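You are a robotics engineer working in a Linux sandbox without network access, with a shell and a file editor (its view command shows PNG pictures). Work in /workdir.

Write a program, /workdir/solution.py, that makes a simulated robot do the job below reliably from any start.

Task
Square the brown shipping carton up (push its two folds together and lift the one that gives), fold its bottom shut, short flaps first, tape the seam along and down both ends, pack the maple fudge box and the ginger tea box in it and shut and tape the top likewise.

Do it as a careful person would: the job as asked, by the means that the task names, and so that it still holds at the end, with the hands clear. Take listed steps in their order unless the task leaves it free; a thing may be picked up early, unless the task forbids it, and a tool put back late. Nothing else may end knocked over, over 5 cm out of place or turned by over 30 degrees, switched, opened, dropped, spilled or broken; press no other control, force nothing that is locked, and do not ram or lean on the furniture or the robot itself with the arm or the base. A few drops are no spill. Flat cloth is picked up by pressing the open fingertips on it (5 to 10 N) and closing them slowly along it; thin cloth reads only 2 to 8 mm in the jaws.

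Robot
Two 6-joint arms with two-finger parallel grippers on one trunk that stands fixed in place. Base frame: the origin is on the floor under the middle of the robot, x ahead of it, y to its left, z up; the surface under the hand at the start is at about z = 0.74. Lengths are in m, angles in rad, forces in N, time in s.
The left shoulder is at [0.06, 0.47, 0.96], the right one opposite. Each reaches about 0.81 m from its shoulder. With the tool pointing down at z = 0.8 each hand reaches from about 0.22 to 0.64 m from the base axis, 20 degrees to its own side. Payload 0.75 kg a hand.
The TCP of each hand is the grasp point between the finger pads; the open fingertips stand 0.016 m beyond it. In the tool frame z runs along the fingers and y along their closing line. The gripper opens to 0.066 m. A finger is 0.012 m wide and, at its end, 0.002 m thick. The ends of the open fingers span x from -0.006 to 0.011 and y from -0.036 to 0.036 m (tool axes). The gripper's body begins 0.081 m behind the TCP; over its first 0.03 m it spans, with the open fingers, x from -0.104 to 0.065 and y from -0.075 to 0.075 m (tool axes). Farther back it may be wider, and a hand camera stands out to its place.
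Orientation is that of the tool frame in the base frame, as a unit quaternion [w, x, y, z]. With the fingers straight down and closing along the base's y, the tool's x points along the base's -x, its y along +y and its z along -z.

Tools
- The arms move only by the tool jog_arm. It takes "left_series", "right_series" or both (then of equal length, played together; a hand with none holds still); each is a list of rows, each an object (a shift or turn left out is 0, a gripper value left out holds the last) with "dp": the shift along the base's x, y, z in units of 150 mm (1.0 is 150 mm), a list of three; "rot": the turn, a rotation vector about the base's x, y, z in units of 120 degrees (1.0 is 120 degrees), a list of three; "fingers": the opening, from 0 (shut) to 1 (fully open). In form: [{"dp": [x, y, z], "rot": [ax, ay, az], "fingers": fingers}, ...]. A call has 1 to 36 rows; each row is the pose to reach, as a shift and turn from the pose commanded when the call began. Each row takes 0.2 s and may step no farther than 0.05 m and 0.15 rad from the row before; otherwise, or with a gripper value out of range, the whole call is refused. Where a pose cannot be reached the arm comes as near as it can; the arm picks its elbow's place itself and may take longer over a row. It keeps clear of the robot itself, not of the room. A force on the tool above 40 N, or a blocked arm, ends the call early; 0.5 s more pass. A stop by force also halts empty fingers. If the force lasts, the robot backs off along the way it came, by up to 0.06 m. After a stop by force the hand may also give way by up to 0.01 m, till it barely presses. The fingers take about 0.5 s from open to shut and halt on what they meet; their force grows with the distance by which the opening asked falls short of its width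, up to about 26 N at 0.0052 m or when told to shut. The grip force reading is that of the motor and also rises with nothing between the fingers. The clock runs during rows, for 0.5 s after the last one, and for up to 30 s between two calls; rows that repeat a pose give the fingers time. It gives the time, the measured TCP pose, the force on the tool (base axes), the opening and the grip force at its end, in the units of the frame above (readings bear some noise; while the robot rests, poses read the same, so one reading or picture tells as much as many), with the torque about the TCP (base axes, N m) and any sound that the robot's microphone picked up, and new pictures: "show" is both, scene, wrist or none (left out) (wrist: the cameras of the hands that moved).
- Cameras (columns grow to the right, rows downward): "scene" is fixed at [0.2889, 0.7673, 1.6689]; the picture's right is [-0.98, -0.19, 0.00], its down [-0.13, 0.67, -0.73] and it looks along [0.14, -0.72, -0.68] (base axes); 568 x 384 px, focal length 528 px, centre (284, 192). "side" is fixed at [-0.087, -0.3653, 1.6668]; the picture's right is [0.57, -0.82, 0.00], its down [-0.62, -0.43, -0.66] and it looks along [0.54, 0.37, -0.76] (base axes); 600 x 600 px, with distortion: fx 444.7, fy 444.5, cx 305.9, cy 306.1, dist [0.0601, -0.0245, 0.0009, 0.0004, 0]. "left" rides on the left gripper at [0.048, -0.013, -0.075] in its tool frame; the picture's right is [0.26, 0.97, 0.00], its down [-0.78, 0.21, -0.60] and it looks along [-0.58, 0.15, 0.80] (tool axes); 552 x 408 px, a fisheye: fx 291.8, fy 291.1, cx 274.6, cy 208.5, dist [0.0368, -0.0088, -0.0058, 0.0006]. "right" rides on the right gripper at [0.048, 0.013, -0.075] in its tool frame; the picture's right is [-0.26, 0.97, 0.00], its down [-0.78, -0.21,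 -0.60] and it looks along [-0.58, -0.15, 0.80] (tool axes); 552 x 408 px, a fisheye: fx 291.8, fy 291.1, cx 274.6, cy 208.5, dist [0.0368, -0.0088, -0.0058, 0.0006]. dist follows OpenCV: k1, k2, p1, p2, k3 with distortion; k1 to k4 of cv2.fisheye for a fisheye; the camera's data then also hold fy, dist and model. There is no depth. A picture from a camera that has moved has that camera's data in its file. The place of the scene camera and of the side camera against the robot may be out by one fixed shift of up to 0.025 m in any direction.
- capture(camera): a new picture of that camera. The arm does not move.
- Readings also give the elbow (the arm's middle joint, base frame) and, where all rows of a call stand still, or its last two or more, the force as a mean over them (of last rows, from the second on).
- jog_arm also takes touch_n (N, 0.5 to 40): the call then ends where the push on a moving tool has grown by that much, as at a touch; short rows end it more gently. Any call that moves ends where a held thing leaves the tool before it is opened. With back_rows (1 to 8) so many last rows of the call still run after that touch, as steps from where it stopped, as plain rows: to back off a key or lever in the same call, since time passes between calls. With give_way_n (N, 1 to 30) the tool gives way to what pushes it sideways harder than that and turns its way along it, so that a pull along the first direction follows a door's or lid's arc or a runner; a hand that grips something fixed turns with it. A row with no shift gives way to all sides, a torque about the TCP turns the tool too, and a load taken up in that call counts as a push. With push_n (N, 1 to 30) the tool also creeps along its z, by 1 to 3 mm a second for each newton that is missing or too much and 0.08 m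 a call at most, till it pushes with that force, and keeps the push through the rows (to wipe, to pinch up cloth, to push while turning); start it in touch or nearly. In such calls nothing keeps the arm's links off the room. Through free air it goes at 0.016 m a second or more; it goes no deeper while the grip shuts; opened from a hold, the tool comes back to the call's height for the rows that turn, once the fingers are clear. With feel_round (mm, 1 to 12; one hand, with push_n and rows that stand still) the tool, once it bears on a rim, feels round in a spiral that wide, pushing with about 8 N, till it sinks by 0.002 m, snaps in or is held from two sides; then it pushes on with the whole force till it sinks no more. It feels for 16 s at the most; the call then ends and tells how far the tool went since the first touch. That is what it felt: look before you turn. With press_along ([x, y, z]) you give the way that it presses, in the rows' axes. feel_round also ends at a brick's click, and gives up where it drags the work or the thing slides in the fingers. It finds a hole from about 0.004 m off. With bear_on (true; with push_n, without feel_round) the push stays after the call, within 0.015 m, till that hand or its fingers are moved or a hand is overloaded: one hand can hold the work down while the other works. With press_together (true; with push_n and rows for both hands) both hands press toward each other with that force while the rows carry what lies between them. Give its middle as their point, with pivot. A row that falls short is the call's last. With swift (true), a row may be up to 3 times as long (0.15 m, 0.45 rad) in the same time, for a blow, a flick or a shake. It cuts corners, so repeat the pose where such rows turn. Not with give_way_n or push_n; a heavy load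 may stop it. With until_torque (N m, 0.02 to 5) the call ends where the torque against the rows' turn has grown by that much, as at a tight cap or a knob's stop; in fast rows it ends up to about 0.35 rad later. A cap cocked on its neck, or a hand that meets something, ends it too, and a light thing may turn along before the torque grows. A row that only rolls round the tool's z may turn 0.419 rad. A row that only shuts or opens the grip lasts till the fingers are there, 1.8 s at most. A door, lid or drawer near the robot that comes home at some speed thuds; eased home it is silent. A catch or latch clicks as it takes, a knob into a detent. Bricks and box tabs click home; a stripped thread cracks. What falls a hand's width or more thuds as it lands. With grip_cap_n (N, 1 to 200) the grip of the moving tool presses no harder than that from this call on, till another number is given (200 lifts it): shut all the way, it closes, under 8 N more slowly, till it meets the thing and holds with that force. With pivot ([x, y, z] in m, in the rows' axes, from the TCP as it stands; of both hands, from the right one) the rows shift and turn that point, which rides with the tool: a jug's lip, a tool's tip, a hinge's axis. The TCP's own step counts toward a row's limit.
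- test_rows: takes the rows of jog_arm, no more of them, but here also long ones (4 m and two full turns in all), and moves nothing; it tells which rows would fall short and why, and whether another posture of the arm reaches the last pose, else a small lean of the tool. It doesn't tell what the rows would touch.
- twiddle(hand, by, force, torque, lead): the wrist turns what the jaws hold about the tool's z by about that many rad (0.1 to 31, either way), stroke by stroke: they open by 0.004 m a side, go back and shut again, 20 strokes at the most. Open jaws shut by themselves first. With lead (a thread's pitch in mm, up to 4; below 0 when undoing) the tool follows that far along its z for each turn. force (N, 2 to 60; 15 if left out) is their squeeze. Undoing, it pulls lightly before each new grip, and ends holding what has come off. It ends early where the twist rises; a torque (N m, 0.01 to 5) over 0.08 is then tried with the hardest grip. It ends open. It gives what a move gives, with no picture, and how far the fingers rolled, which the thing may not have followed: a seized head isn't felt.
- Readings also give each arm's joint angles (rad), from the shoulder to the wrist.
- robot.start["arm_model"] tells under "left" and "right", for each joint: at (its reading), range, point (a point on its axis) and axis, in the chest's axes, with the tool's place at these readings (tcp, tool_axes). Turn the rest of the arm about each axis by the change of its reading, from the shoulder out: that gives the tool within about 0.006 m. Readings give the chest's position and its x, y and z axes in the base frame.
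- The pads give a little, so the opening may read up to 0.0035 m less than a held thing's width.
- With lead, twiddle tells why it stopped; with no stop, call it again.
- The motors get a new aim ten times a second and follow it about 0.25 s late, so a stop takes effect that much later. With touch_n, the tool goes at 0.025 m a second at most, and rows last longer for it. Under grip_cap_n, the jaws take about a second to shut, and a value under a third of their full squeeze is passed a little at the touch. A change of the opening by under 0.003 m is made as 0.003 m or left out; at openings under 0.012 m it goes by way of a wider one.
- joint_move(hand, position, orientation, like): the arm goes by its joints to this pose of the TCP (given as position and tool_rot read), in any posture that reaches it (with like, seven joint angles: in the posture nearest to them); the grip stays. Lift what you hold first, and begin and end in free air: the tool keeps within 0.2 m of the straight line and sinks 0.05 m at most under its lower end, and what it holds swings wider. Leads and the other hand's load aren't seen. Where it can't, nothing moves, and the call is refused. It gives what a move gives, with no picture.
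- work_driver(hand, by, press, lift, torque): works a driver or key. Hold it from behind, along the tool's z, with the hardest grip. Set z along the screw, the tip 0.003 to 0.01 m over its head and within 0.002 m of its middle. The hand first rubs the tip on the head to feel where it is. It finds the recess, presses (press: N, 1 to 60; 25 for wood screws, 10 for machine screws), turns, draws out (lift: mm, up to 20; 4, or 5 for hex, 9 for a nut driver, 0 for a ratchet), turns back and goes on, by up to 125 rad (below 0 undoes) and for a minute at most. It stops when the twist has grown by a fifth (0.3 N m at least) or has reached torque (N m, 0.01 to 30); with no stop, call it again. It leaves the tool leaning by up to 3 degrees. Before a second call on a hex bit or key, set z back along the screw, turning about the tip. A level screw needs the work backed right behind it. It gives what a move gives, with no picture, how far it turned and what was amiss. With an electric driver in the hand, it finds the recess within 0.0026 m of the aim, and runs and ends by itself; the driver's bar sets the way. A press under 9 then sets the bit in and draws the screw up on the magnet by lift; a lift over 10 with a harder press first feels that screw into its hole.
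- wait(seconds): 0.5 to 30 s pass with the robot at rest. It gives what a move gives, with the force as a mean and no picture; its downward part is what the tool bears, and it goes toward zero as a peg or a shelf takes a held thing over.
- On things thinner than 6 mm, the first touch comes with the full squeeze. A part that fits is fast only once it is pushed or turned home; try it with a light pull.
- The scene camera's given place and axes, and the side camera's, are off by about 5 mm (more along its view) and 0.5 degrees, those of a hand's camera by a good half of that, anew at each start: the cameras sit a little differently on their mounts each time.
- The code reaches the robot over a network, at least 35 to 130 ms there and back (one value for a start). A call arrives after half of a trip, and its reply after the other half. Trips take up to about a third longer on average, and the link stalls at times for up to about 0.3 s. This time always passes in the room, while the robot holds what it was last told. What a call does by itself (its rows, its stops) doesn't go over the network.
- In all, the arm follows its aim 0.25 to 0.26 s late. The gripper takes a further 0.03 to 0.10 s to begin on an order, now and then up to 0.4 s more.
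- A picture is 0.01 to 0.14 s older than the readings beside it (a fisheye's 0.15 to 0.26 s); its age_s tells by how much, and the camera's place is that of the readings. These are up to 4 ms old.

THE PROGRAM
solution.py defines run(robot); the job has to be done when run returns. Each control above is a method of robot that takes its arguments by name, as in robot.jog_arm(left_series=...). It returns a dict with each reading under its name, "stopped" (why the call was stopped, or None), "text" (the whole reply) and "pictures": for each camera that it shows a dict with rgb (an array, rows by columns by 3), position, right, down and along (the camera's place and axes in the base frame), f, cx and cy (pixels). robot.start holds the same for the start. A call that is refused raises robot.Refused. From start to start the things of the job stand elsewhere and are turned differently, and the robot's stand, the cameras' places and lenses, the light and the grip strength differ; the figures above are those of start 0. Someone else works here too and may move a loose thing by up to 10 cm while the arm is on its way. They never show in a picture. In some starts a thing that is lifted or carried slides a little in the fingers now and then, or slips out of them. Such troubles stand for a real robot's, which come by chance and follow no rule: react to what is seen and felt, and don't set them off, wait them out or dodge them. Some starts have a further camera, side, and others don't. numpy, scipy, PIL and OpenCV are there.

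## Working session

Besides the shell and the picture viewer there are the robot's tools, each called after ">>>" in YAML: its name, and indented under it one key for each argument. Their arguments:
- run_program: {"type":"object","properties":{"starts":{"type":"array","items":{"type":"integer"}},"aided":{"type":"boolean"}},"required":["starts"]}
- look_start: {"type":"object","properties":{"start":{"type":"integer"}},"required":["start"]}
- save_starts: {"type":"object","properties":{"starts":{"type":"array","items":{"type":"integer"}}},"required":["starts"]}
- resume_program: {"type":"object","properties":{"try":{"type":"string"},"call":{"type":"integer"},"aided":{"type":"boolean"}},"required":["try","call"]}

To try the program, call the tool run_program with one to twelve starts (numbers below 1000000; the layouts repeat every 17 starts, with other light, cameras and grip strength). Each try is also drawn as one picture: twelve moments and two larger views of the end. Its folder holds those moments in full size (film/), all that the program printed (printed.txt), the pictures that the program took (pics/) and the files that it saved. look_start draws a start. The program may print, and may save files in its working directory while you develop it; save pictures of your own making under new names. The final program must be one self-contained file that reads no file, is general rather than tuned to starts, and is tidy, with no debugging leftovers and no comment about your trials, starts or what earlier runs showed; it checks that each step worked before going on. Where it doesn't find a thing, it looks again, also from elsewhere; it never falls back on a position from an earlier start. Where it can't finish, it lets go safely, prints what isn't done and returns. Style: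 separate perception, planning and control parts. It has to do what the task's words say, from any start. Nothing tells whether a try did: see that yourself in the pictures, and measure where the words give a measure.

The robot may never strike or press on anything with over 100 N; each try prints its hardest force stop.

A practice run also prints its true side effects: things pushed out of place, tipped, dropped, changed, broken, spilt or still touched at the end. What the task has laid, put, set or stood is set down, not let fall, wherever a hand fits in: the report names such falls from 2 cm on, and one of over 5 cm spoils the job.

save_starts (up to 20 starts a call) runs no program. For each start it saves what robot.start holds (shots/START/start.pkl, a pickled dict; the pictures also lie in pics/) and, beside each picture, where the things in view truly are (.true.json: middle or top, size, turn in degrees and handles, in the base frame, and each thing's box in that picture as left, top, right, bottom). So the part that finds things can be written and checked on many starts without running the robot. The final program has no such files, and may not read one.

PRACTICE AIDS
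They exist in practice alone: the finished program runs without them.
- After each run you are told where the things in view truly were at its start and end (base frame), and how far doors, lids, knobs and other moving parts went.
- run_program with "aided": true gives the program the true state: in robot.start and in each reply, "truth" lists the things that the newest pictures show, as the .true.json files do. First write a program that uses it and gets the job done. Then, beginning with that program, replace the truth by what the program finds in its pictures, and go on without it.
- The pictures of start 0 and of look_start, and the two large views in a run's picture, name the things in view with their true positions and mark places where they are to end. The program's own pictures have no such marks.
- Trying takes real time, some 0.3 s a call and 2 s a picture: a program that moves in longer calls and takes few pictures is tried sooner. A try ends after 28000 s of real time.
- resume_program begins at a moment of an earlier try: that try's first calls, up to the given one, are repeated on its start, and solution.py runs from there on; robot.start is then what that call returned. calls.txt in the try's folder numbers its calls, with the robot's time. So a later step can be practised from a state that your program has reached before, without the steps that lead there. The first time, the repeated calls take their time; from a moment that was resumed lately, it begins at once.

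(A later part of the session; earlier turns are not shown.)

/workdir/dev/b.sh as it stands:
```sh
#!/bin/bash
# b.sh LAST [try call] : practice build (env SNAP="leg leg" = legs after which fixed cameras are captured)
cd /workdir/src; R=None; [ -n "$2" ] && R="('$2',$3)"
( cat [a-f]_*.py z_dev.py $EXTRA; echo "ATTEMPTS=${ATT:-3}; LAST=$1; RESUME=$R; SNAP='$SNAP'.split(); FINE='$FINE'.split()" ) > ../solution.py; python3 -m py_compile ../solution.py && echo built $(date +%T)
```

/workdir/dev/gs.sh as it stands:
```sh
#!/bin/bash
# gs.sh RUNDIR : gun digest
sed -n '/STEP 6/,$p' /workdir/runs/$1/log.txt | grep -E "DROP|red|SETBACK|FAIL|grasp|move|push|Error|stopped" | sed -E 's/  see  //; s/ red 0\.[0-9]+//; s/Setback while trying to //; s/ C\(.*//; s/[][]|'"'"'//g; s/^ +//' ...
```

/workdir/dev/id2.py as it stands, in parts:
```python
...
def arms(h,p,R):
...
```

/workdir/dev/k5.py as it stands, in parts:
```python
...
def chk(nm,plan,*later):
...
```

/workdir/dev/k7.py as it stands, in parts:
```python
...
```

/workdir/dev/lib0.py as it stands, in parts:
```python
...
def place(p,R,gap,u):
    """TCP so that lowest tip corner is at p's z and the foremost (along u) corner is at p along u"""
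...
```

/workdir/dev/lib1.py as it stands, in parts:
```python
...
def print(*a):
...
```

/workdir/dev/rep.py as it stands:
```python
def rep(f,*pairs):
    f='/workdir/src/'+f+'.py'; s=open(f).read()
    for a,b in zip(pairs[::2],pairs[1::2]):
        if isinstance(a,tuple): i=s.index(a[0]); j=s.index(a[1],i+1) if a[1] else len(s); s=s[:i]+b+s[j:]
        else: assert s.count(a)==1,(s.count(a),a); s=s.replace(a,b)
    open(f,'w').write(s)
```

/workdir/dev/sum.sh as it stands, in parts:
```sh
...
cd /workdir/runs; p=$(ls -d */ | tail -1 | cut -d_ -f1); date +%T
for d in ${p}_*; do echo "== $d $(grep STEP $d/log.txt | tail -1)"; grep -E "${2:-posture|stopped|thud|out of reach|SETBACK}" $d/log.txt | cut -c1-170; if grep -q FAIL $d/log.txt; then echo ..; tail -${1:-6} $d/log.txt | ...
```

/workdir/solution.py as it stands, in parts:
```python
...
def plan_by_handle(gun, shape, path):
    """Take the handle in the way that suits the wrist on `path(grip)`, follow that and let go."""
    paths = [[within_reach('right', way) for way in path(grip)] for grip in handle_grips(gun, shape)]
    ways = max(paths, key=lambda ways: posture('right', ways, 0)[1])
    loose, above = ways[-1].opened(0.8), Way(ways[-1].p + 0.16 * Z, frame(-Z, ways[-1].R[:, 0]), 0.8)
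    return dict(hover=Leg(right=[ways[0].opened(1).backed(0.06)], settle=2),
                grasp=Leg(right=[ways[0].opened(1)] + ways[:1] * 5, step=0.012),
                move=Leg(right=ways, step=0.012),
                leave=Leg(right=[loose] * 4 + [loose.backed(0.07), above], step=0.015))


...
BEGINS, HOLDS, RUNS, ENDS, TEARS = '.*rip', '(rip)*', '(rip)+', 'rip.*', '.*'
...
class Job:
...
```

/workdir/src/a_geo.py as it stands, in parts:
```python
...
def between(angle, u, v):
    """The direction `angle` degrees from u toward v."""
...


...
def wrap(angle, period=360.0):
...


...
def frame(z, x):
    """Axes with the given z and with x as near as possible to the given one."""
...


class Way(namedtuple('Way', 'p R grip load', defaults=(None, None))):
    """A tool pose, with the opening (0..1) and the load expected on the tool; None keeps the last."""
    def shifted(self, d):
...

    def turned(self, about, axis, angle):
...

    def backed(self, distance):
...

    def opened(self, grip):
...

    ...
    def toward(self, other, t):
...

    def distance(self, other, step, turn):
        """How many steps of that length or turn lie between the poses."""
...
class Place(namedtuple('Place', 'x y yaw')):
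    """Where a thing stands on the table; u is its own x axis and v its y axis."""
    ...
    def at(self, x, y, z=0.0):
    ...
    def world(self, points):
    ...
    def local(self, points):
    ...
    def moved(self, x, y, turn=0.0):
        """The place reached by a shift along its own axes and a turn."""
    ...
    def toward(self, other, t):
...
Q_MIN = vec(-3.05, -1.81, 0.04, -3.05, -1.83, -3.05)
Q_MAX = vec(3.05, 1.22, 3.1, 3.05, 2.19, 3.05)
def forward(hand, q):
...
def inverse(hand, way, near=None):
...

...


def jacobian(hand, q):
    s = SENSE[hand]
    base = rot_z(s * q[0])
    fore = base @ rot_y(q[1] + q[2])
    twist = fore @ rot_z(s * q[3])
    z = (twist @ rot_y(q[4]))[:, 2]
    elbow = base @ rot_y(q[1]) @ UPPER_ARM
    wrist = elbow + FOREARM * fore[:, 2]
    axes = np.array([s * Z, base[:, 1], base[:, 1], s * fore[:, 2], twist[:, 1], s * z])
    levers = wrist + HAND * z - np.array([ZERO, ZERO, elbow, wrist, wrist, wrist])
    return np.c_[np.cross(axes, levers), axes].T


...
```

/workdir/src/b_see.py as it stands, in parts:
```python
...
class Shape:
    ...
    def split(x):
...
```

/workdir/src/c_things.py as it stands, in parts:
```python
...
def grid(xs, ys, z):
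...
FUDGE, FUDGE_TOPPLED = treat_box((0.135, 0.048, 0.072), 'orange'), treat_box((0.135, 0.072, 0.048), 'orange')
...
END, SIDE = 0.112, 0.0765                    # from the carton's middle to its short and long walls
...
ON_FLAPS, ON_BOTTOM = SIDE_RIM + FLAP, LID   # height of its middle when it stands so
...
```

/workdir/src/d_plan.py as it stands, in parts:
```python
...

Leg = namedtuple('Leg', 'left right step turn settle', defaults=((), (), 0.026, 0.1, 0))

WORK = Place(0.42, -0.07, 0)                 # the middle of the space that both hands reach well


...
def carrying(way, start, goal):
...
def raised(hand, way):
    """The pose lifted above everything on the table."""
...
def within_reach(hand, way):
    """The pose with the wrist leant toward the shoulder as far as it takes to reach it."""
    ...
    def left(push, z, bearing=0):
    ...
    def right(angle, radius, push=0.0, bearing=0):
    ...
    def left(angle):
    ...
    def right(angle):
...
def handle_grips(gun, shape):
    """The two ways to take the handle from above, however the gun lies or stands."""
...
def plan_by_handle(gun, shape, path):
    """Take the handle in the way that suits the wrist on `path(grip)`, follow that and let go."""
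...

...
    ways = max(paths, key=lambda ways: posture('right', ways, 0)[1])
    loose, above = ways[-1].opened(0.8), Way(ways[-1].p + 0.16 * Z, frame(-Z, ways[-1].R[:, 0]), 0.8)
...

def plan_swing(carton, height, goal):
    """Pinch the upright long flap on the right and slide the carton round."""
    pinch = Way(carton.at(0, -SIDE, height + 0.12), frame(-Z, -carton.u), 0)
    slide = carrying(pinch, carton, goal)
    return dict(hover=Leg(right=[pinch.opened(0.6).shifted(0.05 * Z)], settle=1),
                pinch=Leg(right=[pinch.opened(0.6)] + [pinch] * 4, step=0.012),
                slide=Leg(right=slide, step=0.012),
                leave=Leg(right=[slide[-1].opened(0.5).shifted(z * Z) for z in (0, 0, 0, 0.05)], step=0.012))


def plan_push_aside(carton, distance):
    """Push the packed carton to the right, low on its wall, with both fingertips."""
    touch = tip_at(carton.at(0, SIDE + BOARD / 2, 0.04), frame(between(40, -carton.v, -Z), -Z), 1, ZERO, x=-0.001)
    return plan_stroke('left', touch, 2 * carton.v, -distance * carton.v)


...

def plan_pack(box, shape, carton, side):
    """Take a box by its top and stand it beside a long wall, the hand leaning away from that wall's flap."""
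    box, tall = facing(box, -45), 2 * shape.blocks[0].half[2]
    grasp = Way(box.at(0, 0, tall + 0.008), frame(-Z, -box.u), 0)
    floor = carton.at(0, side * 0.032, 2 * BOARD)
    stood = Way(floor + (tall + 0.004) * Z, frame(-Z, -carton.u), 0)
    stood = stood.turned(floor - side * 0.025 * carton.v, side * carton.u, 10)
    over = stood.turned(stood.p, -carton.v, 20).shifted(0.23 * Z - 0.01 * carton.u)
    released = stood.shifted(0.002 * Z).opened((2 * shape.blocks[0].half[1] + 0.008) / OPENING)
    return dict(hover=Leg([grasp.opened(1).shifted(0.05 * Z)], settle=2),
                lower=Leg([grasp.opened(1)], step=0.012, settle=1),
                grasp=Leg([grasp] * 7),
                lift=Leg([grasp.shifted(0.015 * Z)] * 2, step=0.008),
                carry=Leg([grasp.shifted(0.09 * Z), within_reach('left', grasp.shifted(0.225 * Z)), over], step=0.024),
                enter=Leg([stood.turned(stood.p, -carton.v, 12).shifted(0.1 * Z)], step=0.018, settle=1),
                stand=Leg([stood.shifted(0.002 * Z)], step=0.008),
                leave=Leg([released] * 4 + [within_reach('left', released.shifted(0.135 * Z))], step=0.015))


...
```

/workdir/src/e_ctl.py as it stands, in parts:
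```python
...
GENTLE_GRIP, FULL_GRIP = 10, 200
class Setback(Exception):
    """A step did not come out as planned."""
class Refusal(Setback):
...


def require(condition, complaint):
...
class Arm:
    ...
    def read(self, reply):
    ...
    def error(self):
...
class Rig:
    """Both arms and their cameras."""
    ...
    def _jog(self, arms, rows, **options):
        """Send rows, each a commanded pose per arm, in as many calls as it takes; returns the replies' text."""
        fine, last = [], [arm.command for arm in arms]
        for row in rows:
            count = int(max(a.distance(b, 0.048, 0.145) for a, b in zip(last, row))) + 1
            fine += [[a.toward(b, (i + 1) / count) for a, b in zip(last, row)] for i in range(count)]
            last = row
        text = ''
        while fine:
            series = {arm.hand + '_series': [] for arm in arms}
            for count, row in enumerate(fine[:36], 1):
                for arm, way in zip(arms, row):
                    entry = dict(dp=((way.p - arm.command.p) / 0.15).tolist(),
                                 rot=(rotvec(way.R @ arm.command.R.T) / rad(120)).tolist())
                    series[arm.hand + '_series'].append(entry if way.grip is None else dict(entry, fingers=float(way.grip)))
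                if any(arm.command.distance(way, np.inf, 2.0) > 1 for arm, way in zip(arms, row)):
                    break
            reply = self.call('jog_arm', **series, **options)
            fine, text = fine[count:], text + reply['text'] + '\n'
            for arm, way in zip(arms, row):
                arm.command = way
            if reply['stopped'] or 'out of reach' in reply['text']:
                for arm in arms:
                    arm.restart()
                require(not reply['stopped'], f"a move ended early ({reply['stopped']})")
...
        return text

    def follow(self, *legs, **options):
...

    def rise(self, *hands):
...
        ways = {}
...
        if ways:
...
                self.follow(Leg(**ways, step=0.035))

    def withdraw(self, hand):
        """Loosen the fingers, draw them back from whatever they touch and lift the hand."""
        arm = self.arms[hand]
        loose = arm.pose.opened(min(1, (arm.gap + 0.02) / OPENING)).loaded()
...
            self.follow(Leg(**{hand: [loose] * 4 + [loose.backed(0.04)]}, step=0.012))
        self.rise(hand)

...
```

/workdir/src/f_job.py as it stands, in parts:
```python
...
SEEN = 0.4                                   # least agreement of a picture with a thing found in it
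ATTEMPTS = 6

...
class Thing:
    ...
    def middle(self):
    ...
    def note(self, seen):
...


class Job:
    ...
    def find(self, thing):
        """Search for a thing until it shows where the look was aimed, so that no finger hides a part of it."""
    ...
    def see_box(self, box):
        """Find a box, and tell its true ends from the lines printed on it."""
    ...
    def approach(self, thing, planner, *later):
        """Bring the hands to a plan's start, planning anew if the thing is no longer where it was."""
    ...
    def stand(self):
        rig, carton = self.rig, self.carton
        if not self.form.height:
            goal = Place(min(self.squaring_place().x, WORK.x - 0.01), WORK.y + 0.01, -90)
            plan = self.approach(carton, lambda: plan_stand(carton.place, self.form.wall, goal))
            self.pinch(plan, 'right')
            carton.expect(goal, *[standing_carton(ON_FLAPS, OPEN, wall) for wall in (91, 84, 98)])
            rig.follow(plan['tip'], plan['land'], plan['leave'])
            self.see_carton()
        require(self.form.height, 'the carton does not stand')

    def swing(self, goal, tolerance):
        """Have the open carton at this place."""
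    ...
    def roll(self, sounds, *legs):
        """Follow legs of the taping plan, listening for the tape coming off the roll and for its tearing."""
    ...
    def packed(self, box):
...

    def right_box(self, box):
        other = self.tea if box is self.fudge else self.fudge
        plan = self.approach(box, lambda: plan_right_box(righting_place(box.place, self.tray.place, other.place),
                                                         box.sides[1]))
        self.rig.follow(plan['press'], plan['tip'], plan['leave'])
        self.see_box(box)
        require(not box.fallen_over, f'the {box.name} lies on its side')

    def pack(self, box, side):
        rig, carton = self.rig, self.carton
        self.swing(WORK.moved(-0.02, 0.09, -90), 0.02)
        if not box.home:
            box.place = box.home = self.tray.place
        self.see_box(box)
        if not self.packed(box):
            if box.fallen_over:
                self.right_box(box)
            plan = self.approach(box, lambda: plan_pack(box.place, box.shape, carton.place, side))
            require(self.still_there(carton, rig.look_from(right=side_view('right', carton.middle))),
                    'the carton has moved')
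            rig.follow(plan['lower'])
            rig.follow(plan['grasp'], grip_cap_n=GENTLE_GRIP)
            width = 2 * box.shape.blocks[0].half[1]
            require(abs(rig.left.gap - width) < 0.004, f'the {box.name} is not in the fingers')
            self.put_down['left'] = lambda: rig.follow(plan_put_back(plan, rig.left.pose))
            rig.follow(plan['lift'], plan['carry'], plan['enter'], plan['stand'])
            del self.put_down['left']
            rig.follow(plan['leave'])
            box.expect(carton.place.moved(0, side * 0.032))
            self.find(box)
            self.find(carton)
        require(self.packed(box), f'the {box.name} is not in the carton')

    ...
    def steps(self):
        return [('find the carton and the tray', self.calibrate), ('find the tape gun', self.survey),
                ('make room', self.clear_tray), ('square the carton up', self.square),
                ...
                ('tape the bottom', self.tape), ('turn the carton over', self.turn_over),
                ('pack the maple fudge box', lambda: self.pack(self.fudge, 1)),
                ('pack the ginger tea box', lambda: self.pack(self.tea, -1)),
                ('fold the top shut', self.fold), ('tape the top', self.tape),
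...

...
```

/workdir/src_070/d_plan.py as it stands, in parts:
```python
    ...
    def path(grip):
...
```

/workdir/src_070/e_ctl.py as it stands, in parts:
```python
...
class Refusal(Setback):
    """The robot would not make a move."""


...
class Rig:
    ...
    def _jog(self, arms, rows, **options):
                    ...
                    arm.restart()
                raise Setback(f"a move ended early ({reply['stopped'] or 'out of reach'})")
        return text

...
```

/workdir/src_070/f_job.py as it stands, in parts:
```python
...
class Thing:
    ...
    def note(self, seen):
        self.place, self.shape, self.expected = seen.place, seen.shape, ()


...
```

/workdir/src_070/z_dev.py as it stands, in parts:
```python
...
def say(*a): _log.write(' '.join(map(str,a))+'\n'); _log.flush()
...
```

```bash
cd /workdir/dev; cat > ed.py <<'EOF'
from rep import rep
rep('a_geo',
"""def jacobian(hand, q):""",'''def within_limits(hand, way, near):
    """The pose with the tool turned as far as it takes to keep the joints off their ends."""
    p, R = forward(hand, np.clip(inverse(hand, way, near), Q_MIN + 0.15, Q_MAX - 0.15))[:2]
    return way._replace(p=p, R=R)


def jacobian(hand, q):''')
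rep('d_plan',
"""    paths = [[within_reach('right', way) for way in path(grip)] for grip in handle_grips(gun, shape)]
""","""    def leant_off_carton(way):
        return within_reach('right', way.turned(way.p, X, np.interp(WORK.y - way.p[1], (0.14, 0.22), (20, 0))))

    paths = [[leant_off_carton(way) for way in path(grip)] for grip in handle_grips(gun, shape)]
""",
"""Leg = namedtuple('Leg', 'left right step turn settle', defaults=((), (), 0.026, 0.1, 0))
""","""Leg = namedtuple('Leg', 'left right step turn settle', defaults=((), (), 0.026, 0.1, 0))

WORK = Place(0.42, -0.07, 0)                 # the middle of the space that both hands reach well
""")
rep('e_ctl',
'''"""The robot would not make a move."""''','''"""The robot would not make a move, or not all of it."""''',
"""                raise Setback(f"a move ended early ({reply['stopped'] or 'out of reach'})")
""","""                require(not reply['stopped'], f"a move ended early ({reply['stopped']})")
                raise Refusal('a pose is out of reach')
""",
("    def rise(self","    def withdraw"),'''    def rise(self, *hands):
        """Lift the hands straight out of the work, as far as their joints go."""
        ways = {}
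        for arm in map(self.arms.get, hands):
            way = raised(arm.hand, arm.aim)
            if way.p[2] > arm.aim.p[2] + 0.055:
                ways[arm.hand] = [within_limits(arm.hand, arm.aim.toward(way, t), arm.q_aim) for t in (0.3, 0.6, 1)]
        if ways:
            with suppress(Refusal):
                self.follow(Leg(**ways, step=0.035))

''',
"""        self.follow(Leg(**{hand: [loose] * 4 + [loose.backed(0.04)]}, step=0.012))
""","""        with suppress(Refusal):
            self.follow(Leg(**{hand: [loose] * 4 + [loose.backed(0.04)]}, step=0.012))
""")
rep('f_job',
("WORK = Place","ATTEMPTS"),"",
"self.place, self.shape, self.expected = seen.place, seen.shape, ()","self.place, self.shape, self.expected = seen.place._replace(yaw=wrap(seen.place.yaw)), seen.shape, ()")
EOF
PYTHONPATH=. python3 ed.py; python3 k7.py; cd ../runs; grep -n -B14 -A3 "SETBACK 490" 070_start24/log.txt | sed 's/ b(90,90,90,90)//' | cut -c1-190; echo; grep -B9 -A8 "SETBACK 500" 070_start25/log.txt | cut -c1-190
```

```text
fetch(0.66, -0.1, 0)push r (30,33,47,0,52,0) m -0.09 -0.09 r 0.577
199-    ! 479 heard: rip
200-    479 far_edge r(1,-2,-1)g21.8  slip(3,-5,-6)(8,0,2)-0.3
201-    ! 480 heard: rip, rip
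202-    480 first_half r(4,-3,1)g21.8  slip(4,-5,-6)(8,0,2)-0.3
203-    481 leave l(1,-1,3)g29.9  slip(4,-4,-5)(8,0,2)-0.3
204-    ! 482 heard: rip, rip, rip, rip, rip
205-    482 second_half r(3,-1,-6)g22.1  slip(0,-1,-3)(8,0,2)-0.3
206-    487 press l(1,-1,2)g66.0  slip(0,-1,-4)(4,3,2)-0.3
207-    ! 488 heard: rip
208-    488 near_edge r(5,0,-3)g22.4  slip(2,-7,-3)(4,3,2)-0.3
209-    ! 489 heard: rip
210-    489 near_press l(1,-1,2)g66.0 r(4,0,-5)g27.3 C(435,-69,792) az174 w87 t(90,90,90,90) slip(5,-25,-3)(4,3,2)-0.3
211-    ! 490 heard: snap, rip
212-    490 near_wall r(5,-2,-4)g27.6  slip(5,-26,-3)(4,3,2)-0.3
213:SETBACK 490 Setback while trying to tape the top: the tape tore off too soon
214-    ! 492 heard: rip
215-    ! 493 heard: snap
216-    493 leave r(-1,-1,-5)g23.9  slip(11,-14,-7)(4,3,2)-0.3

   meas (436,-71) -5.4 s0.66 w90 (90,90,90,90)
   tail 488 -1 1.0
   tail 488 1 1.0
STEP 12 put the tray back call 488 t 881 cpu 54
  see  492 green 0.03 (464,362) 70.4 s0.83 [('(466,356,745)', -110.0, 0)]
   approach 497 (1,-1) -0.2 (47)
    498 touch l(2,0,2)g27.2  
    ! 500 stopped in row 4 (left hand): the force on the tool passed its limit at 40 N (the readings are from after the stop); the commanded pose is now the measured one
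    500 pinch l(0,0,0)g3.7  
SETBACK 500 Setback while trying to put the tray back: a move ended early (stopped in row 4 (left hand): the force on the tool passed its limit at 40 N (the readings are from after the stop)
  see w90 510 brown 0.03 (435,-71) -5.5 s0.64 
   meas (436,-71) -5.4 s0.64 w90 (90,90,90,90)
  see  513 green 0.03 (464,362) 70.2 s0.83 [('(466,356,745)', -110.0, 0)]
   approach 518 (1,-1) -0.0 (46)
    519 touch l(1,0,2)g25.8  
    521 pinch l(0,-1,3)g3.7  
    522 slide l(1,13,3)g3.7  
    523 leave l(-3,-2,0)g26.7  
```

```bash
cd /workdir/dev; cat snd.py; python3 snd.py 070; python3 snd.py 069; python3 snd.py 071; grep -A12 near_ease ../runs/071_start1/log.txt | cut -c1-100; grep -B3 -A5 " behind" ../runs/071_start1{,1}/log.txt | cut -c26-170
```

```text
# snd.py RUN : sounds per taping leg
import re,glob,sys
for f in sorted(glob.glob('/workdir/runs/%s_*/log.txt'%sys.argv[1])):
    o=f.split('/')[-2][4:]; H={}
    for l in open(f):
        m=re.match(r'\s+! (\d+) .*heard: (.*)',l)
        if m: H[m[1]]=''.join(w[0] for w in re.findall('rip|snap|thud',m[2]))
        m=re.match(r'\s+(\d+) (far_\w+|near_\w+|first_half|second_half|tear) ',l)
        if m: o+=('\n   ' if m[2]=='far_press' else '|')+H.get(m[1],'')
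    print(o.replace('\n','   '))
start17
start18      r|r||r|rr|rrr|r|r|rr||s      r|rr||r|rr|rrrrr||r|rsr||s
start19      |rr||r|r|rrrr|r|r|r||s      r|rr||r|rr|rrrr|r|r|rsr||s
start20      r|rr||r|rr|rrrr|r|r|r||s      r|rr||r|rr|rrrr|r|r|rsr||s
start21      r|r||r|rr|rrr|r|r|r||s      r|r||r|rr|rrrr||r|rsr||s
start22      r|rr||r|rr|rrrrr|r|r|rr||s      r|r||r|rr|rrrr|r|r|rr|sr|s
start23      r|rr||r|rr|rrrr|r|r|r||s      r|rr||r|rr|rrrr|r|r|rsr||s
start24      r|rr||r|rr|rrrrr|r|r|r||s      r|rr||r|rr|rrrrr|r|r|sr      r|rr||r|rr|rrrr|r|r|rsr||s
start25      r|rr||r|rr|rrrrr|r|r|rr||s      r|rr||r|rr|rrrr|r|r|rsr||s
start26      r|rr||r|rr|rrrrr|r|r|rr||s      r|rr||r|rr|rrrr||r|rsr||s
start27      r|rr||r|rr|rrrr|r|r|r||s      r|rr||r|rr|rrrr|r|r|rsr||s
start30      r|r||r|rr|rrrr|r|r|r||s
start11      r|rr||r|rr|rrrrr|r|r|r||s      r|rr||r|rr|rrrrr|r|r|rsr||s
start14      r|r||r|rr|rrrr|r|r|r||s      r|rr||r|rr|rrrrr|r|r|rsr||s
start15      r|rr||r|rr|rrrr|r|s      r|rr||r|rr|rrrr|r|r|r||s      r|rr||r|rr|rrrr|r|r|rsr||s
start16      r|rr||rr|rr|rrrr|r|r|r||s      r|rr||r|rr|rrrr|r|r|rsr||s
start3      r|rr||r|rr|rrrr|r|r|r||s      r|rr||r|rr|rrrr|r|r|rsr||s
start4      r|rr||r|rr|rrrr|r|r|r||s      r|r||r|rr|rrrr|r|r|rsr||s
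start5      r|r||r|r|rrrrr|r|r|r||s      r|rr||r|rr|rrrr|r|r|rsr||s
start7      r|r||r|rr|rrrrr|r|r|r||s      r|rr||r|rr|rrrrr||r|rsr||s
start8      r|rr||r|rr|rrrr|r|r|r||s      r|rr||r|rr|rrr|r|r|rsr||s
start0
start1      r|rr||r|rr|rrrrr|r|r|r||
start11      r|rr||r|rr|rrrr|r|r|r||
start5
start7
start8
    651 near_ease l(0,-3,3)g66.0 r(1,-1,-8)g25.7  slip(6,-20,-2)(7,2,1)0.4
    652 tear r(0,-1,-4)g22.6  slip(9,-8,-2)(7,2,1)0.4
    ! 653 heard: snap
    653 leave r(0,0,-5)g22.4  slip(8,-6,-2)(7,2,1)0.4
    656 bring r(1,0,-5)g22.4  slip(7,-4,-1)(21,2,-1)1.2
    657 lay r(3,-2,-2)g21.8  slip(5,3,4)(21,2,-1)1.2
    658 slide r(5,7,-2)g21.6  
    659 leave r(0,0,-8)g52.8  
    660 leave l(1,0,1)g66.0 C(434,-61,866) az-3 w88 b(90,90,90,90) t(0,0,1,1) 
  see w90 667 brown 0.03 (435,-62) -4.5 s0.61 
   meas (435,-62) -4.7 s0.61 w90 (90,90,90,90)
   tail 672 -1 1.0
   tail 672 1 1.0
t-    624 lift r(-1,2,0)g21.6  slip(-6,1,-1)(0,0,0)0.0
t-    625 hang r(1,2,0)g21.6  slip(-6,0,-1)(0,0,0)0.0
t-    628 bring r(1,0,2)g21.6  slip(-5,-2,-1)(6,0,1)0.3
t:    633 behind r(0,0,-1)g21.6  slip(-4,-2,-1)(6,0,1)0.4
t-    ! 634 heard: rip
t-    634 far_press l(0,-2,3)g31.5 r(1,0,-4)g26.3 C(434,-62,866) az-4 w88 b(90,90,90,90) t(0,0,3,-1) slip(-7,14,-1)(6,0,1)0.4
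t-    ! 635 heard: rip, rip
t-    635 far_wall r(2,1,-8)g26.3  slip(-7,14,-2)(6,0,1)0.4
t-    636 far_ease l(0,-2,3)g31.5 r(-4,6,-3)g22.1 C(434,-64,866) az-4 w88 b(90,90,90,90) t(0,0,4,-1) slip(3,-1,-3)(6,0,1)0.4

xt-    694 lift r(1,2,-1)g21.7  slip(-10,-1,5)(0,0,0)0.0
xt-    695 hang r(1,1,0)g21.7  slip(-8,-3,4)(0,0,0)0.0
xt-    698 bring r(1,1,2)g21.7  slip(-5,-3,6)(7,0,2)0.4
xt:    703 behind r(0,0,1)g21.7 C(432,-70,866) az-7 w89 b(90,90,90,90) t(-1,1,-7,1) slip(-6,-2,6)(7,0,1)0.6
xt-    ! 704 heard: rip
xt-    704 far_press l(-2,-4,6)g30.8 r(0,0,-2)g26.2 C(432,-71,866) az-7 w89 b(90,90,90,90) t(-1,1,-6,0) slip(-9,14,5)(7,0,1)0.6
xt-    ! 705 heard: rip, rip
xt-    705 far_wall r(0,1,-5)g26.6  slip(-9,14,5)(7,0,1)0.6
xt-    706 far_ease l(-2,-4,6)g30.8 r(-5,6,1)g22.0  slip(1,0,5)(7,0,1)0.6
```

```bash
cd /workdir; cat dev/t4.py
```

```text
exec(open('off.py').read())
import re
ims=[]
for run in sorted(glob.glob('/workdir/runs/%s_*'%sys.argv[1])):
    run=run.split('/')[-1]; V=runviews(run); L=open(f'/workdir/runs/{run}/log.txt').read()
    if 'STEP 8' not in L: continue
    L=L[L.index('STEP 8'):]
    m=re.search(r'see w(\d+) (\d+) brown \S+ \((-?\d+),(-?\d+)\) (\S+)',L)
    w,c,x,y,a=map(float,m.groups()); c=int(c); pl=Place(x/1e3,y/1e3,a); print(run,c,pl)
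    for v,end in((V[c-1],-1),(V[c],1)):
        im=wallpic(v,pl,end,.1,.0007); cv2.putText(im,run[4:]+(' near' if end>0 else ' far'),(5,15),0,.5,(255,255,255),1); ims.append(im)
sheet(ims,4)
```

```bash
cd /workdir/dev; cat > ed.py <<'EOF'
from rep import rep
rep('f_job',
"""        self.roll(HOLDS, 'near_press')
        self.roll(ENDS, 'near_wall')
""","""        self.roll(ENDS, 'near_press', 'near_wall')
""")
rep('e_ctl',"arm.error[2] + 0.001, 0, 0.008","arm.error[2] + 0.002, 0, 0.008")
EOF
PYTHONPATH=. python3 ed.py; cd ../runs; grep -E "left the|leaves the|no longer" 06*/log.txt 07*/log.txt | grep -v -E "^068|^071|SETBACK" | cut -c1-110; for f in $(grep -l "SETBACK.*pack the" 06[3-79]*/log.txt 070*/log.txt); do echo $f; grep -B3 -A9 -m1 "SETBACK.*pack the" $f | grep -E "orange|purple|carry|enter|stand|lift" | sed 's/ C(.*//' | cut -c1-120; done
```

```text
062_start13/log.txt:    ! 237 stopped in row 16 (right hand): the held thing left the tool; the commanded pose
062_start13/log.txt:FAIL a move ended early (stopped in row 16 (right hand): the held thing left the tool; the
063_start3/log.txt:    ! 173 stopped in row 21 (right hand): the held thing left the tool; the commanded pose 
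063_start3/log.txt:FAIL a move ended early (stopped in row 21 (right hand): the held thing left the tool; the 
066_start13/log.txt:    ! 376 stopped in row 5 (left hand): the held thing left the tool; the commanded pose i
066_start2/log.txt:    ! 531 heard: snap, thud | stopped in row 15 (right hand): the held thing left the tool;
066_start3/log.txt:    ! 293 heard: thud | stopped in row 5 (right hand): the held thing left the tool; the co
069_start3/log.txt:    ! 314 stopped in row 6 (left hand): the held thing left the tool; the commanded pose is
069_start5/log.txt:    ! 458 heard: thud | stopped in row 8 (right hand): the held thing left the tool; the co
070_start17/log.txt:    ! 246 heard: thud | stopped in row 20 (right hand): the held thing left the tool; the 
070_start30/log.txt:    ! 261 heard: thud | stopped in row 18 (right hand): the held thing left the tool; the 
066_start0/log.txt
  see  353 orange 0.26 (279,329) 90.1 s0.39 [('(493,331)', -150.0)]
  see  370 orange 0.26 (279,352) 89.9 s0.38 [('(493,331)', -150.0)]
  see  387 orange 0.26 (279,329) 90.0 s0.38 [('(493,331)', -150.0)]
066_start13/log.txt
  see  314 orange 0.03 (490,351) 31.9 s0.40 [('(493,335)', -148.0)]
  see  328 orange 0.21000000000000002 (470,320) 32.1 s0.67 [('(493,335)', -148.0)]
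    335 lift l(-3,0,-5)g46.8  
    338 carry l(0,1,-3)g46.8
069_start3/log.txt
    313 lift l(-4,0,-4)g46.8  
    314 carry l(0,0,0)g30.8  
  see  326 orange 0.09 (400,337) -59.2 s0.81 [('(404,340,780)', 121.0, 0)]
  see  329 orange 0.09 (400,337) -59.2 s0.77 [('(404,340,780)', 121.0, 0)]
    340 lift l(-3,1,-3)g47.2  
```

```bash
cd /workdir; cat src/[a-f]_*.py > solution.py; python3 -m py_compile solution.py; rm -rf src_072; cp -r src src_072
```

```text
(no output)
```

>>> run_program:
  starts: [28,29]

```text
start 28: the program ran to its end; ended at 1031 s after 549 calls; force stops 0; side effects: none; picture: runs/072_start28/film.png
truly, at the start (base frame, m): brown shipping carton middle [0.426, -0.159, 0.742], turned -79.0 degrees; maple fudge box middle [0.488, 0.198, 0.78], turned 36.0 degrees; brown shipping carton inside top [0.383, -0.168, 0.818], turned -79.0 degrees; ginger tea box middle [0.558, 0.104, 0.779], turned 36.0 degrees; brown shipping carton back bottom flap middle [0.367, -0.323, 0.751], turned to 0.0 degrees (shut 90.0, open 0.0); brown shipping carton front bottom flap middle [0.339, -0.176, 0.742], turned to 0.0 degrees (shut 90.0, open 0.0); brown shipping carton back wall middle [0.454, -0.307, 0.751], turned to 178.0 degrees (shut 90.0, open 0.0); brown shipping carton left bottom flap middle [0.336, -0.141, 0.748], turned to 0.0 degrees (shut 90.0, open 0.0); brown shipping carton left wall middle [0.42, -0.125, 0.748], turned to 2.0 degrees (shut 90.0, open 0.0); brown shipping carton right bottom flap middle [0.378, -0.357, 0.744], turned to -0.0 degrees (shut 90.0, open 0.0); brown shipping carton right wall middle [0.461, -0.341, 0.744], turned to 2.0 degrees (shut 90.0, open 0.0); brown shipping carton back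 top flap middle [0.542, -0.29, 0.751], turned to 0.0 degrees (shut 90.0, open 0.0); brown shipping carton front top flap middle [0.514, -0.143, 0.742], turned to 0.0 degrees (shut 90.0, open 0.0); brown shipping carton left top flap middle [0.503, -0.109, 0.748], turned to 0.0 degrees (shut 90.0, open 0.0); treat tray middle [0.525, 0.148, 0.745], turned 36.0 degrees; carton leaflet middle [0.774, -0.287, 0.873], turned -92.0 degrees
truly, at the end (base frame, m): brown shipping carton middle [0.425, -0.216, 0.792], turned 174.0 degrees; maple fudge box middle [0.432, -0.101, 0.783], turned -4.0 degrees; brown shipping carton inside top [0.433, -0.139, 0.748], turned 174.0 degrees; ginger tea box middle [0.428, -0.169, 0.782], turned -8.0 degrees; red tape gun middle [0.433, -0.576, 0.769], turned 11.0 degrees; treat tray middle [0.533, 0.164, 0.745], turned 38.0 degrees; brown shipping carton back top flap middle [0.432, -0.101, 0.843], turned to 90.3 degrees (shut 90.0, open 0.0); brown shipping carton back wall middle [0.436, -0.063, 0.792], turned to 91.7 degrees (shut 90.0, open 0.0); brown shipping carton right top flap middle [0.357, -0.131, 0.839], turned to 90.0 degrees (shut 90.0, open 0.0); brown shipping carton left top flap middle [0.504, -0.147, 0.839], turned to 90.0 degrees (shut 90.0, open 0.0); brown shipping carton back bottom flap middle [0.432, -0.101, 0.742], turned to 90.0 degrees (shut 90.0, open 0.0); brown shipping carton front top flap middle [0.429, -0.178, 0.843], turned to 90.2 degrees (shut 90.0, open 0.0); brown shipping carton right wall middle [0.319, -0.128, 0.792], turned to 88.3 degrees (shut 90.0, open 0.0); brown shipping carton left wall middle [0.542, -0.15, 0.792], turned to 88.3 degrees (shut 90.0, open 0.0)
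truly, parts that move: brown shipping carton back bottom flap turns from 90 (shut) to 0 (open) degrees: 0 at the start, -3.8 to 90.3 on the way, 90 at the end; brown shipping carton front bottom flap turns from 90 (shut) to 0 (open) degrees: 0 at the start, 0 to 90.3 on the way, 90 at the end; brown shipping carton back wall turns from 90 (shut) to 0 (open) degrees: 178 at the start, 45 to 178 on the way, 91.7 at the end; brown shipping carton left bottom flap turns from 90 (shut) to 0 (open) degrees: 0 at the start, 0 to 100.8 on the way, 89.7 at the end; brown shipping carton left wall turns from 90 (shut) to 0 (open) degrees: 2 at the start, 2 to 135 on the way, 88.3 at the end; brown shipping carton right bottom flap turns from 90 (shut) to 0 (open) degrees: -0 at the start, -0 to 102.4 on the way, 89.7 at the end; brown shipping carton right wall turns from 90 (shut) to 0 (open) degrees: 2 at the start, 2 to 135 on the way, 88.3 at the end; brown shipping carton back top flap turns from 90 (shut) to 0 (open) degrees: 0 at the start, -1 to 90.3 on the way, 90.3 at the end
The carton is packed and taped.

start 29: the program ran to its end; ended at 1022 s after 526 calls; force stops 0; side effects: none; picture: runs/072_start29/film.png
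truly, at the start (base frame, m): brown shipping carton middle [0.316, -0.072, 0.742], turned -73.0 degrees; maple fudge box middle [0.459, 0.309, 0.78], turned 21.0 degrees; brown shipping carton inside top [0.273, -0.086, 0.818], turned -73.0 degrees; ginger tea box middle [0.501, 0.199, 0.779], turned 21.0 degrees; brown shipping carton back wall middle [0.361, -0.215, 0.751], turned to 178.0 degrees (shut 90.0, open 0.0); brown shipping carton left wall middle [0.305, -0.039, 0.748], turned to 2.0 degrees (shut 90.0, open 0.0); brown shipping carton back bottom flap middle [0.276, -0.242, 0.751], turned to 0.0 degrees (shut 90.0, open 0.0); brown shipping carton front bottom flap middle [0.231, -0.099, 0.742], turned to 0.0 degrees (shut 90.0, open 0.0); brown shipping carton left bottom flap middle [0.224, -0.064, 0.748], turned to 0.0 degrees (shut 90.0, open 0.0); brown shipping carton back top flap middle [0.445, -0.189, 0.751], turned to 0.0 degrees (shut 90.0, open 0.0); brown shipping carton right wall middle [0.371, -0.249, 0.744], turned to 2.0 degrees (shut 90.0, open 0.0); brown shipping carton front top flap middle [0.401, -0.046, 0.742], turned to 0.0 degrees (shut 90.0, open 0.0); brown shipping carton left top flap middle [0.386, -0.014, 0.748], turned to 0.0 degrees (shut 90.0, open 0.0); brown shipping carton right bottom flap middle [0.29, -0.274, 0.744], turned to -0.0 degrees (shut 90.0, open 0.0); treat tray middle [0.481, 0.251, 0.745], turned 21.0 degrees; red tape gun middle [0.401, -0.429, 0.769], turned 20.0 degrees
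truly, at the end (base frame, m): brown shipping carton middle [0.428, -0.145, 0.792], turned 175.0 degrees; maple fudge box middle [0.43, -0.032, 0.783], turned -3.0 degrees; brown shipping carton inside top [0.434, -0.068, 0.748], turned 175.0 degrees; ginger tea box middle [0.43, -0.099, 0.782], turned -5.0 degrees; red tape gun middle [0.388, -0.433, 0.769], turned 20.0 degrees; treat tray middle [0.488, 0.269, 0.745], turned 22.0 degrees; brown shipping carton back top flap middle [0.432, -0.029, 0.843], turned to 90.3 degrees (shut 90.0, open 0.0); brown shipping carton back wall middle [0.435, 0.009, 0.792], turned to 92.1 degrees (shut 90.0, open 0.0); brown shipping carton right top flap middle [0.358, -0.06, 0.839], turned to 90.0 degrees (shut 90.0, open 0.0); brown shipping carton front top flap middle [0.431, -0.107, 0.843], turned to 90.2 degrees (shut 90.0, open 0.0); brown shipping carton left top flap middle [0.505, -0.075, 0.839], turned to 90.0 degrees (shut 90.0, open 0.0); brown shipping carton back bottom flap middle [0.432, -0.029, 0.742], turned to 90.0 degrees (shut 90.0, open 0.0); brown shipping carton right wall middle [0.32, -0.058, 0.792], turned to 87.9 degrees (shut 90.0, open 0.0)
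truly, parts that move: brown shipping carton back wall turns from 90 (shut) to 0 (open) degrees: 178 at the start, 45 to 178 on the way, 92.1 at the end; brown shipping carton left wall turns from 90 (shut) to 0 (open) degrees: 2 at the start, 2 to 135 on the way, 87.9 at the end; brown shipping carton back bottom flap turns from 90 (shut) to 0 (open) degrees: 0 at the start, -5.4 to 90.3 on the way, 90 at the end; brown shipping carton front bottom flap turns from 90 (shut) to 0 (open) degrees: 0 at the start, 0 to 90.3 on the way, 90 at the end; brown shipping carton left bottom flap turns from 90 (shut) to 0 (open) degrees: 0 at the start, 0 to 101.6 on the way, 89.7 at the end; brown shipping carton back top flap turns from 90 (shut) to 0 (open) degrees: 0 at the start, -1.4 to 90.3 on the way, 90.3 at the end; brown shipping carton right wall turns from 90 (shut) to 0 (open) degrees: 2 at the start, 2 to 135 on the way, 87.9 at the end; brown shipping carton front top flap turns from 90 (shut) to 0 (open) degrees: 0 at the start, -0.9 to 90.3 on the way, 90.2 at the end
The carton is packed and taped.
```

View /workdir/runs/072_start28/film.png

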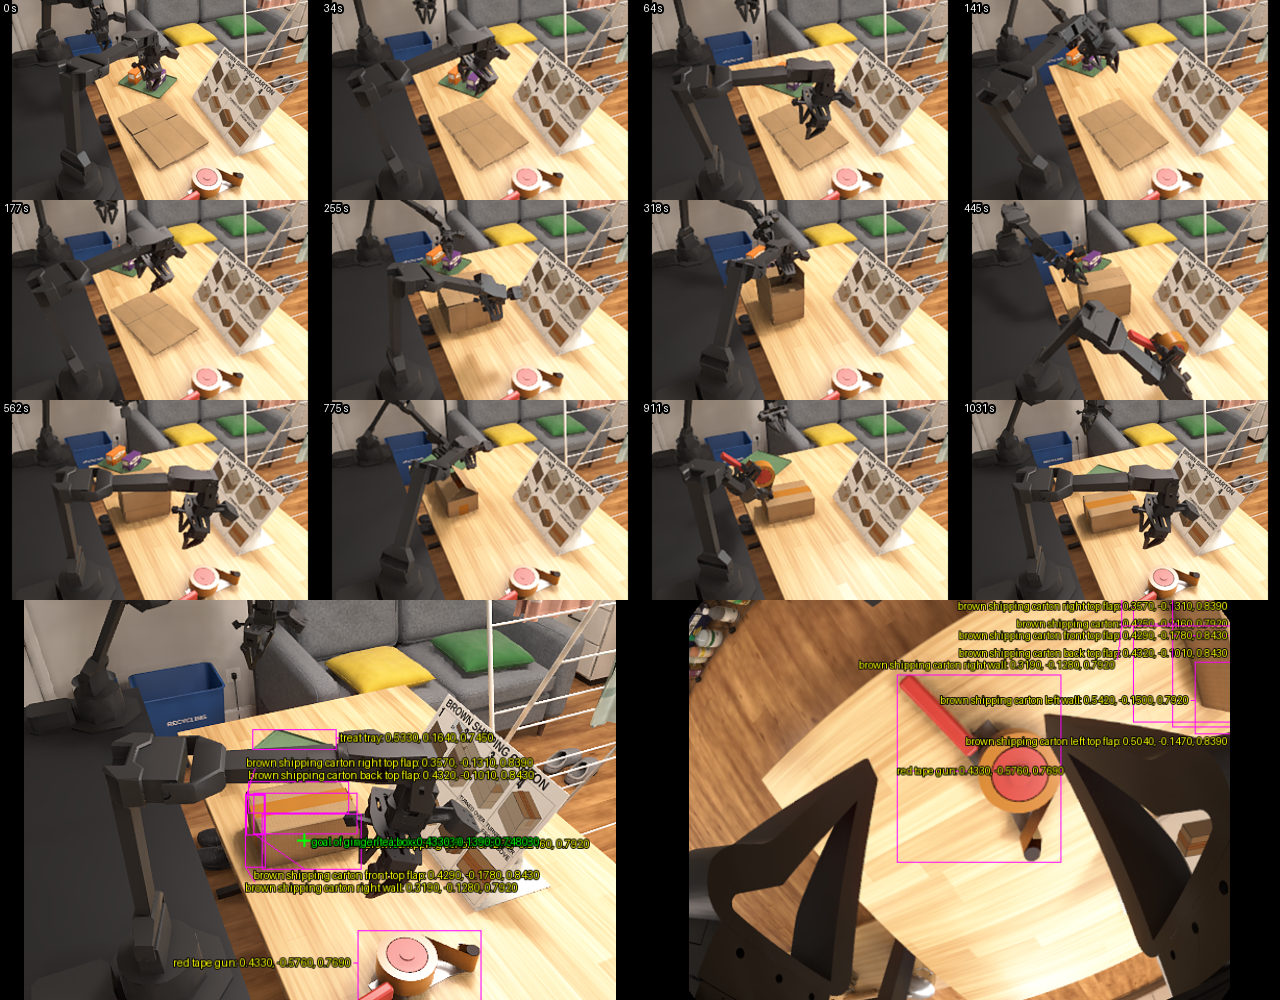

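```bash
cd /workdir/runs; ls 072_start28 072_start28/film | head -40; cat 072_start2*/printed.txt
```

```text
072_start28:
calls.txt
film
film.png
pics
printed.txt
solution.py

072_start28/film:
00_0s.png
01_34s.png
02_64s.png
03_141s.png
04_177s.png
05_255s.png
06_318s.png
07_445s.png
08_562s.png
09_775s.png
10_911s.png
11_1031s.png
The carton is packed and taped.
The carton is packed and taped.
```

```bash
cd /workdir/runs; for f in 069_*/log.txt 070_*/log.txt; do sed -n '/STEP 8/,/STEP 9/p' $f | grep orange | tail -1 | sed -E 's/.*orange//' ; done | tr -d "[]'" | paste - - -
```

```text
 0.09 (436,23) -88.8 s0.83 ((434,18,783), -89.0, 0)	 0.09 (435,18) -89.6 s0.85 ((425,22,783), 91.0, 0)	 0.09 (432,20) -88.8 s0.83 ((425,25,783), 92.0, 0)
 0.09 (436,27) -89.3 s0.82 ((434,24,783), 91.0, 0)	 0.09 (441,23) -89.2 s0.85 ((445,26,783), 91.0, 0)	 0.09 (435,21) -88.9 s0.85 ((435,19,783), 92.0, 0)
 0.09 (439,19) -88.1 s0.83 ((438,14,783), 92.0, 0)	 0.09 (436,22) -88.6 s0.86 ((430,24,783), -88.0, 0)	 0.09 (439,22) -87.2 s0.69 ((435,17,783), -87.0, 0)
 0.09 (436,21) -87.8 s0.88 ((434,23,783), 92.0, 0)	 0.09 (443,26) -88.5 s0.81 ((445,23,783), -88.0, 0)	 0.09 (438,16) -87.4 s0.83 ((442,19,783), 93.0, 0)
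 0.09 (432,25) -88.9 s0.82 ((431,24,783), 92.0, 0)	 0.09 (440,24) -89.3 s0.75 ((439,18,783), 90.0, 0)	 0.09 (442,28) -85.5 s0.80 ((442,24,783), -86.0, 0)
 0.09 (433,23) -89.5 s0.78 ((429,23,783), -89.0, 0)	 0.09 (441,19) -89.1 s0.81 ((437,15,783), -90.0, 0)	 0.09 (435,24) -88.7 s0.80 ((433,23,783), -88.0, 0)
 0.09 (434,24) -88.3 s0.87 ((436,22,783), -88.0, 0)		
```

```bash
cd /workdir/dev; cat > ed.py <<'EOF'
from rep import rep
rep('d_plan',
("def plan_swing(carton","def plan_push_aside"),
'''def plan_by_flap(hand, path):
    """Pinch an upright flap at the path's first pose, and move the carton by it."""
    def leg(*ways, **pace):
        return Leg(**{hand: ways}, **pace)

    return dict(hover=leg(path[0].opened(0.6).shifted(0.05 * Z), settle=1),
                pinch=leg(path[0].opened(0.6), *path[:1] * 4, step=0.012),
                move=leg(*path, step=0.012),
                leave=leg(*[path[-1].opened(0.5).shifted(z * Z) for z in (0, 0, 0, 0.05)], step=0.012))


def plan_swing(carton, height, goal):
    """Slide the open carton round by the long flap on its right."""
    pinch = Way(carton.at(0, -SIDE, height + 0.12), frame(-Z, -carton.u), 0)
    return plan_by_flap('right', carrying(pinch, carton, goal))


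def plan_tilt(carton):
    """Tilt the open carton by the long flap on its left, so that what lies in it slides to the other side."""
    pinch = Way(carton.at(-0.03, SIDE, ON_BOTTOM + 0.118), frame(between(65, carton.u, -Z), -carton.u), 0)
    return plan_by_flap('left', [pinch.turned(carton.at(0, -SIDE), carton.u, angle)
                                 for angle in (0, 15, 30, 45, 45, 45, 30, 15, 0)])


''',
"""def plan_pack(box, shape, carton, side):""",
'''def free_side(box, shape, carton):
    """The side of the carton (1 or -1) that a box in it leaves free, or 0 if it lies across the middle."""
    corners = shape.blocks[0].half * grid((-1, 1), (-1, 1), 0)
    across = carton.local(box.world(corners))[:, 1]
    return int(across.max() < 0.007) - int(across.min() > -0.007)


def plan_pack(box, shape, carton, side):''')
rep('f_job',
"""            self.pinch(plan, 'right')
            self.rig.follow(plan['slide'], plan['leave'])""","""            self.pinch(plan, 'right')
            self.rig.follow(plan['move'], plan['leave'])""",
"""    def right_box(self, box):
        other = self.tea if box is self.fudge else self.fudge
""","""    def right_box(self, box, other):
""",
"""    def pack(self, box, side):
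        rig, carton = self.rig, self.carton
        self.swing(WORK.moved(-0.02, 0.09, -90), 0.02)
        if not box.home:
            box.place = box.home = self.tray.place
        self.see_box(box)
        if not self.packed(box):
            if box.fallen_over:
                self.right_box(box)
""",'''    def room_beside(self, box):
        """The side of the carton that is free for a second box."""
        carton = self.carton
        self.see_box(box)
        if not free_side(box.place, box.shape, carton.place):
            plan = self.approach(carton, lambda: plan_tilt(carton.place))
            self.pinch(plan, 'left')
            self.rig.follow(plan['move'], plan['leave'])
            self.find(carton)
            self.see_box(box)
        side = free_side(box.place, box.shape, carton.place)
        require(side, f'the {box.name} leaves no room beside it')
        return side

    def pack(self, box, other):
        rig, carton = self.rig, self.carton
        self.swing(WORK.moved(-0.02, 0.09, -90), 0.02)
        if not box.home:
            box.place = box.home = other.place = other.home = self.tray.place
            self.see_box(other)
        self.see_box(box)
        if not self.packed(box):
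            if box.fallen_over:
                self.right_box(box, other)
            side = self.room_beside(other) if self.packed(other) else 1
''',
"self.pack(self.fudge, 1)","self.pack(self.fudge, self.tea)","self.pack(self.tea, -1)","self.pack(self.tea, self.fudge)")
EOF
PYTHONPATH=. python3 ed.py
cat > k7.py <<'EOF'
exec(open('k5.py').read().split("if __name")[0])
pk=WORK.moved(-.02,.09,-90)
for d in((0,0,0),(.02,.02,8),(-.02,-.02,-8),(.02,-.02,8)): chk('tilt',plan_tilt(pk.moved(*d)))
print(free_side(pk.moved(0,.032,4),FUDGE,pk),free_side(pk.moved(0,.01),FUDGE,pk),free_side(pk.moved(0,-.035),FUDGE_TOPPLED,pk))
EOF
python3 k7.py
cat > x_box.py <<'EOF'

# practice only: let each box fall once, somewhere along its way into the carton
_steps=Job.steps
def drop_steps(self):
    rig=self.rig; rnd=np.random.default_rng(int(abs(rig.left.reading.p[0])*1e6)); G=globals(); pp=G['plan_pack']; fo=Rig.follow; st=dict(done=set())
    def pack(box,shape,*a): st['plan'],st['c']=pp(box,shape,*a),shape.colour; return st['plan']
    def follow(s,*legs,**kw):
        p=st.get('plan')
        if not p or legs[0] is not p['lift'] or st['c'] in st['done']: return fo(s,*legs,**kw)
        st['done'].add(st['c']); fo(s,p['lift'])
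        path=list(p['carry'].left)+list(p['enter'].left); x=rnd.uniform(.7,2.7); i=int(x); a,b,t=path[i],path[i+1],x-i; say('   DROP at %.2f'%x)
        d=1/a.distance(b,.024,.1)
        fo(s,Leg(path[:i+1]+[a.toward(b,t)]+[a.toward(b,min(1,t+d*j*.99)).opened(1) for j in range(1,5)],step=.024),grip_cap_n=FULL_GRIP)
        raise Setback('dropped')
    G['plan_pack']=pack; Rig.follow=follow
    return _steps(self)
Job.steps=drop_steps
EOF
ATT=4 EXTRA=../dev/x_box.py ./b.sh 9
```

```text
-1 0 1
built 07:25:47
```

```bash
cd /workdir
tail -1 solution.py
```

```text
ATTEMPTS=4; LAST=9; RESUME=None; SNAP=''.split(); FINE=''.split()
```

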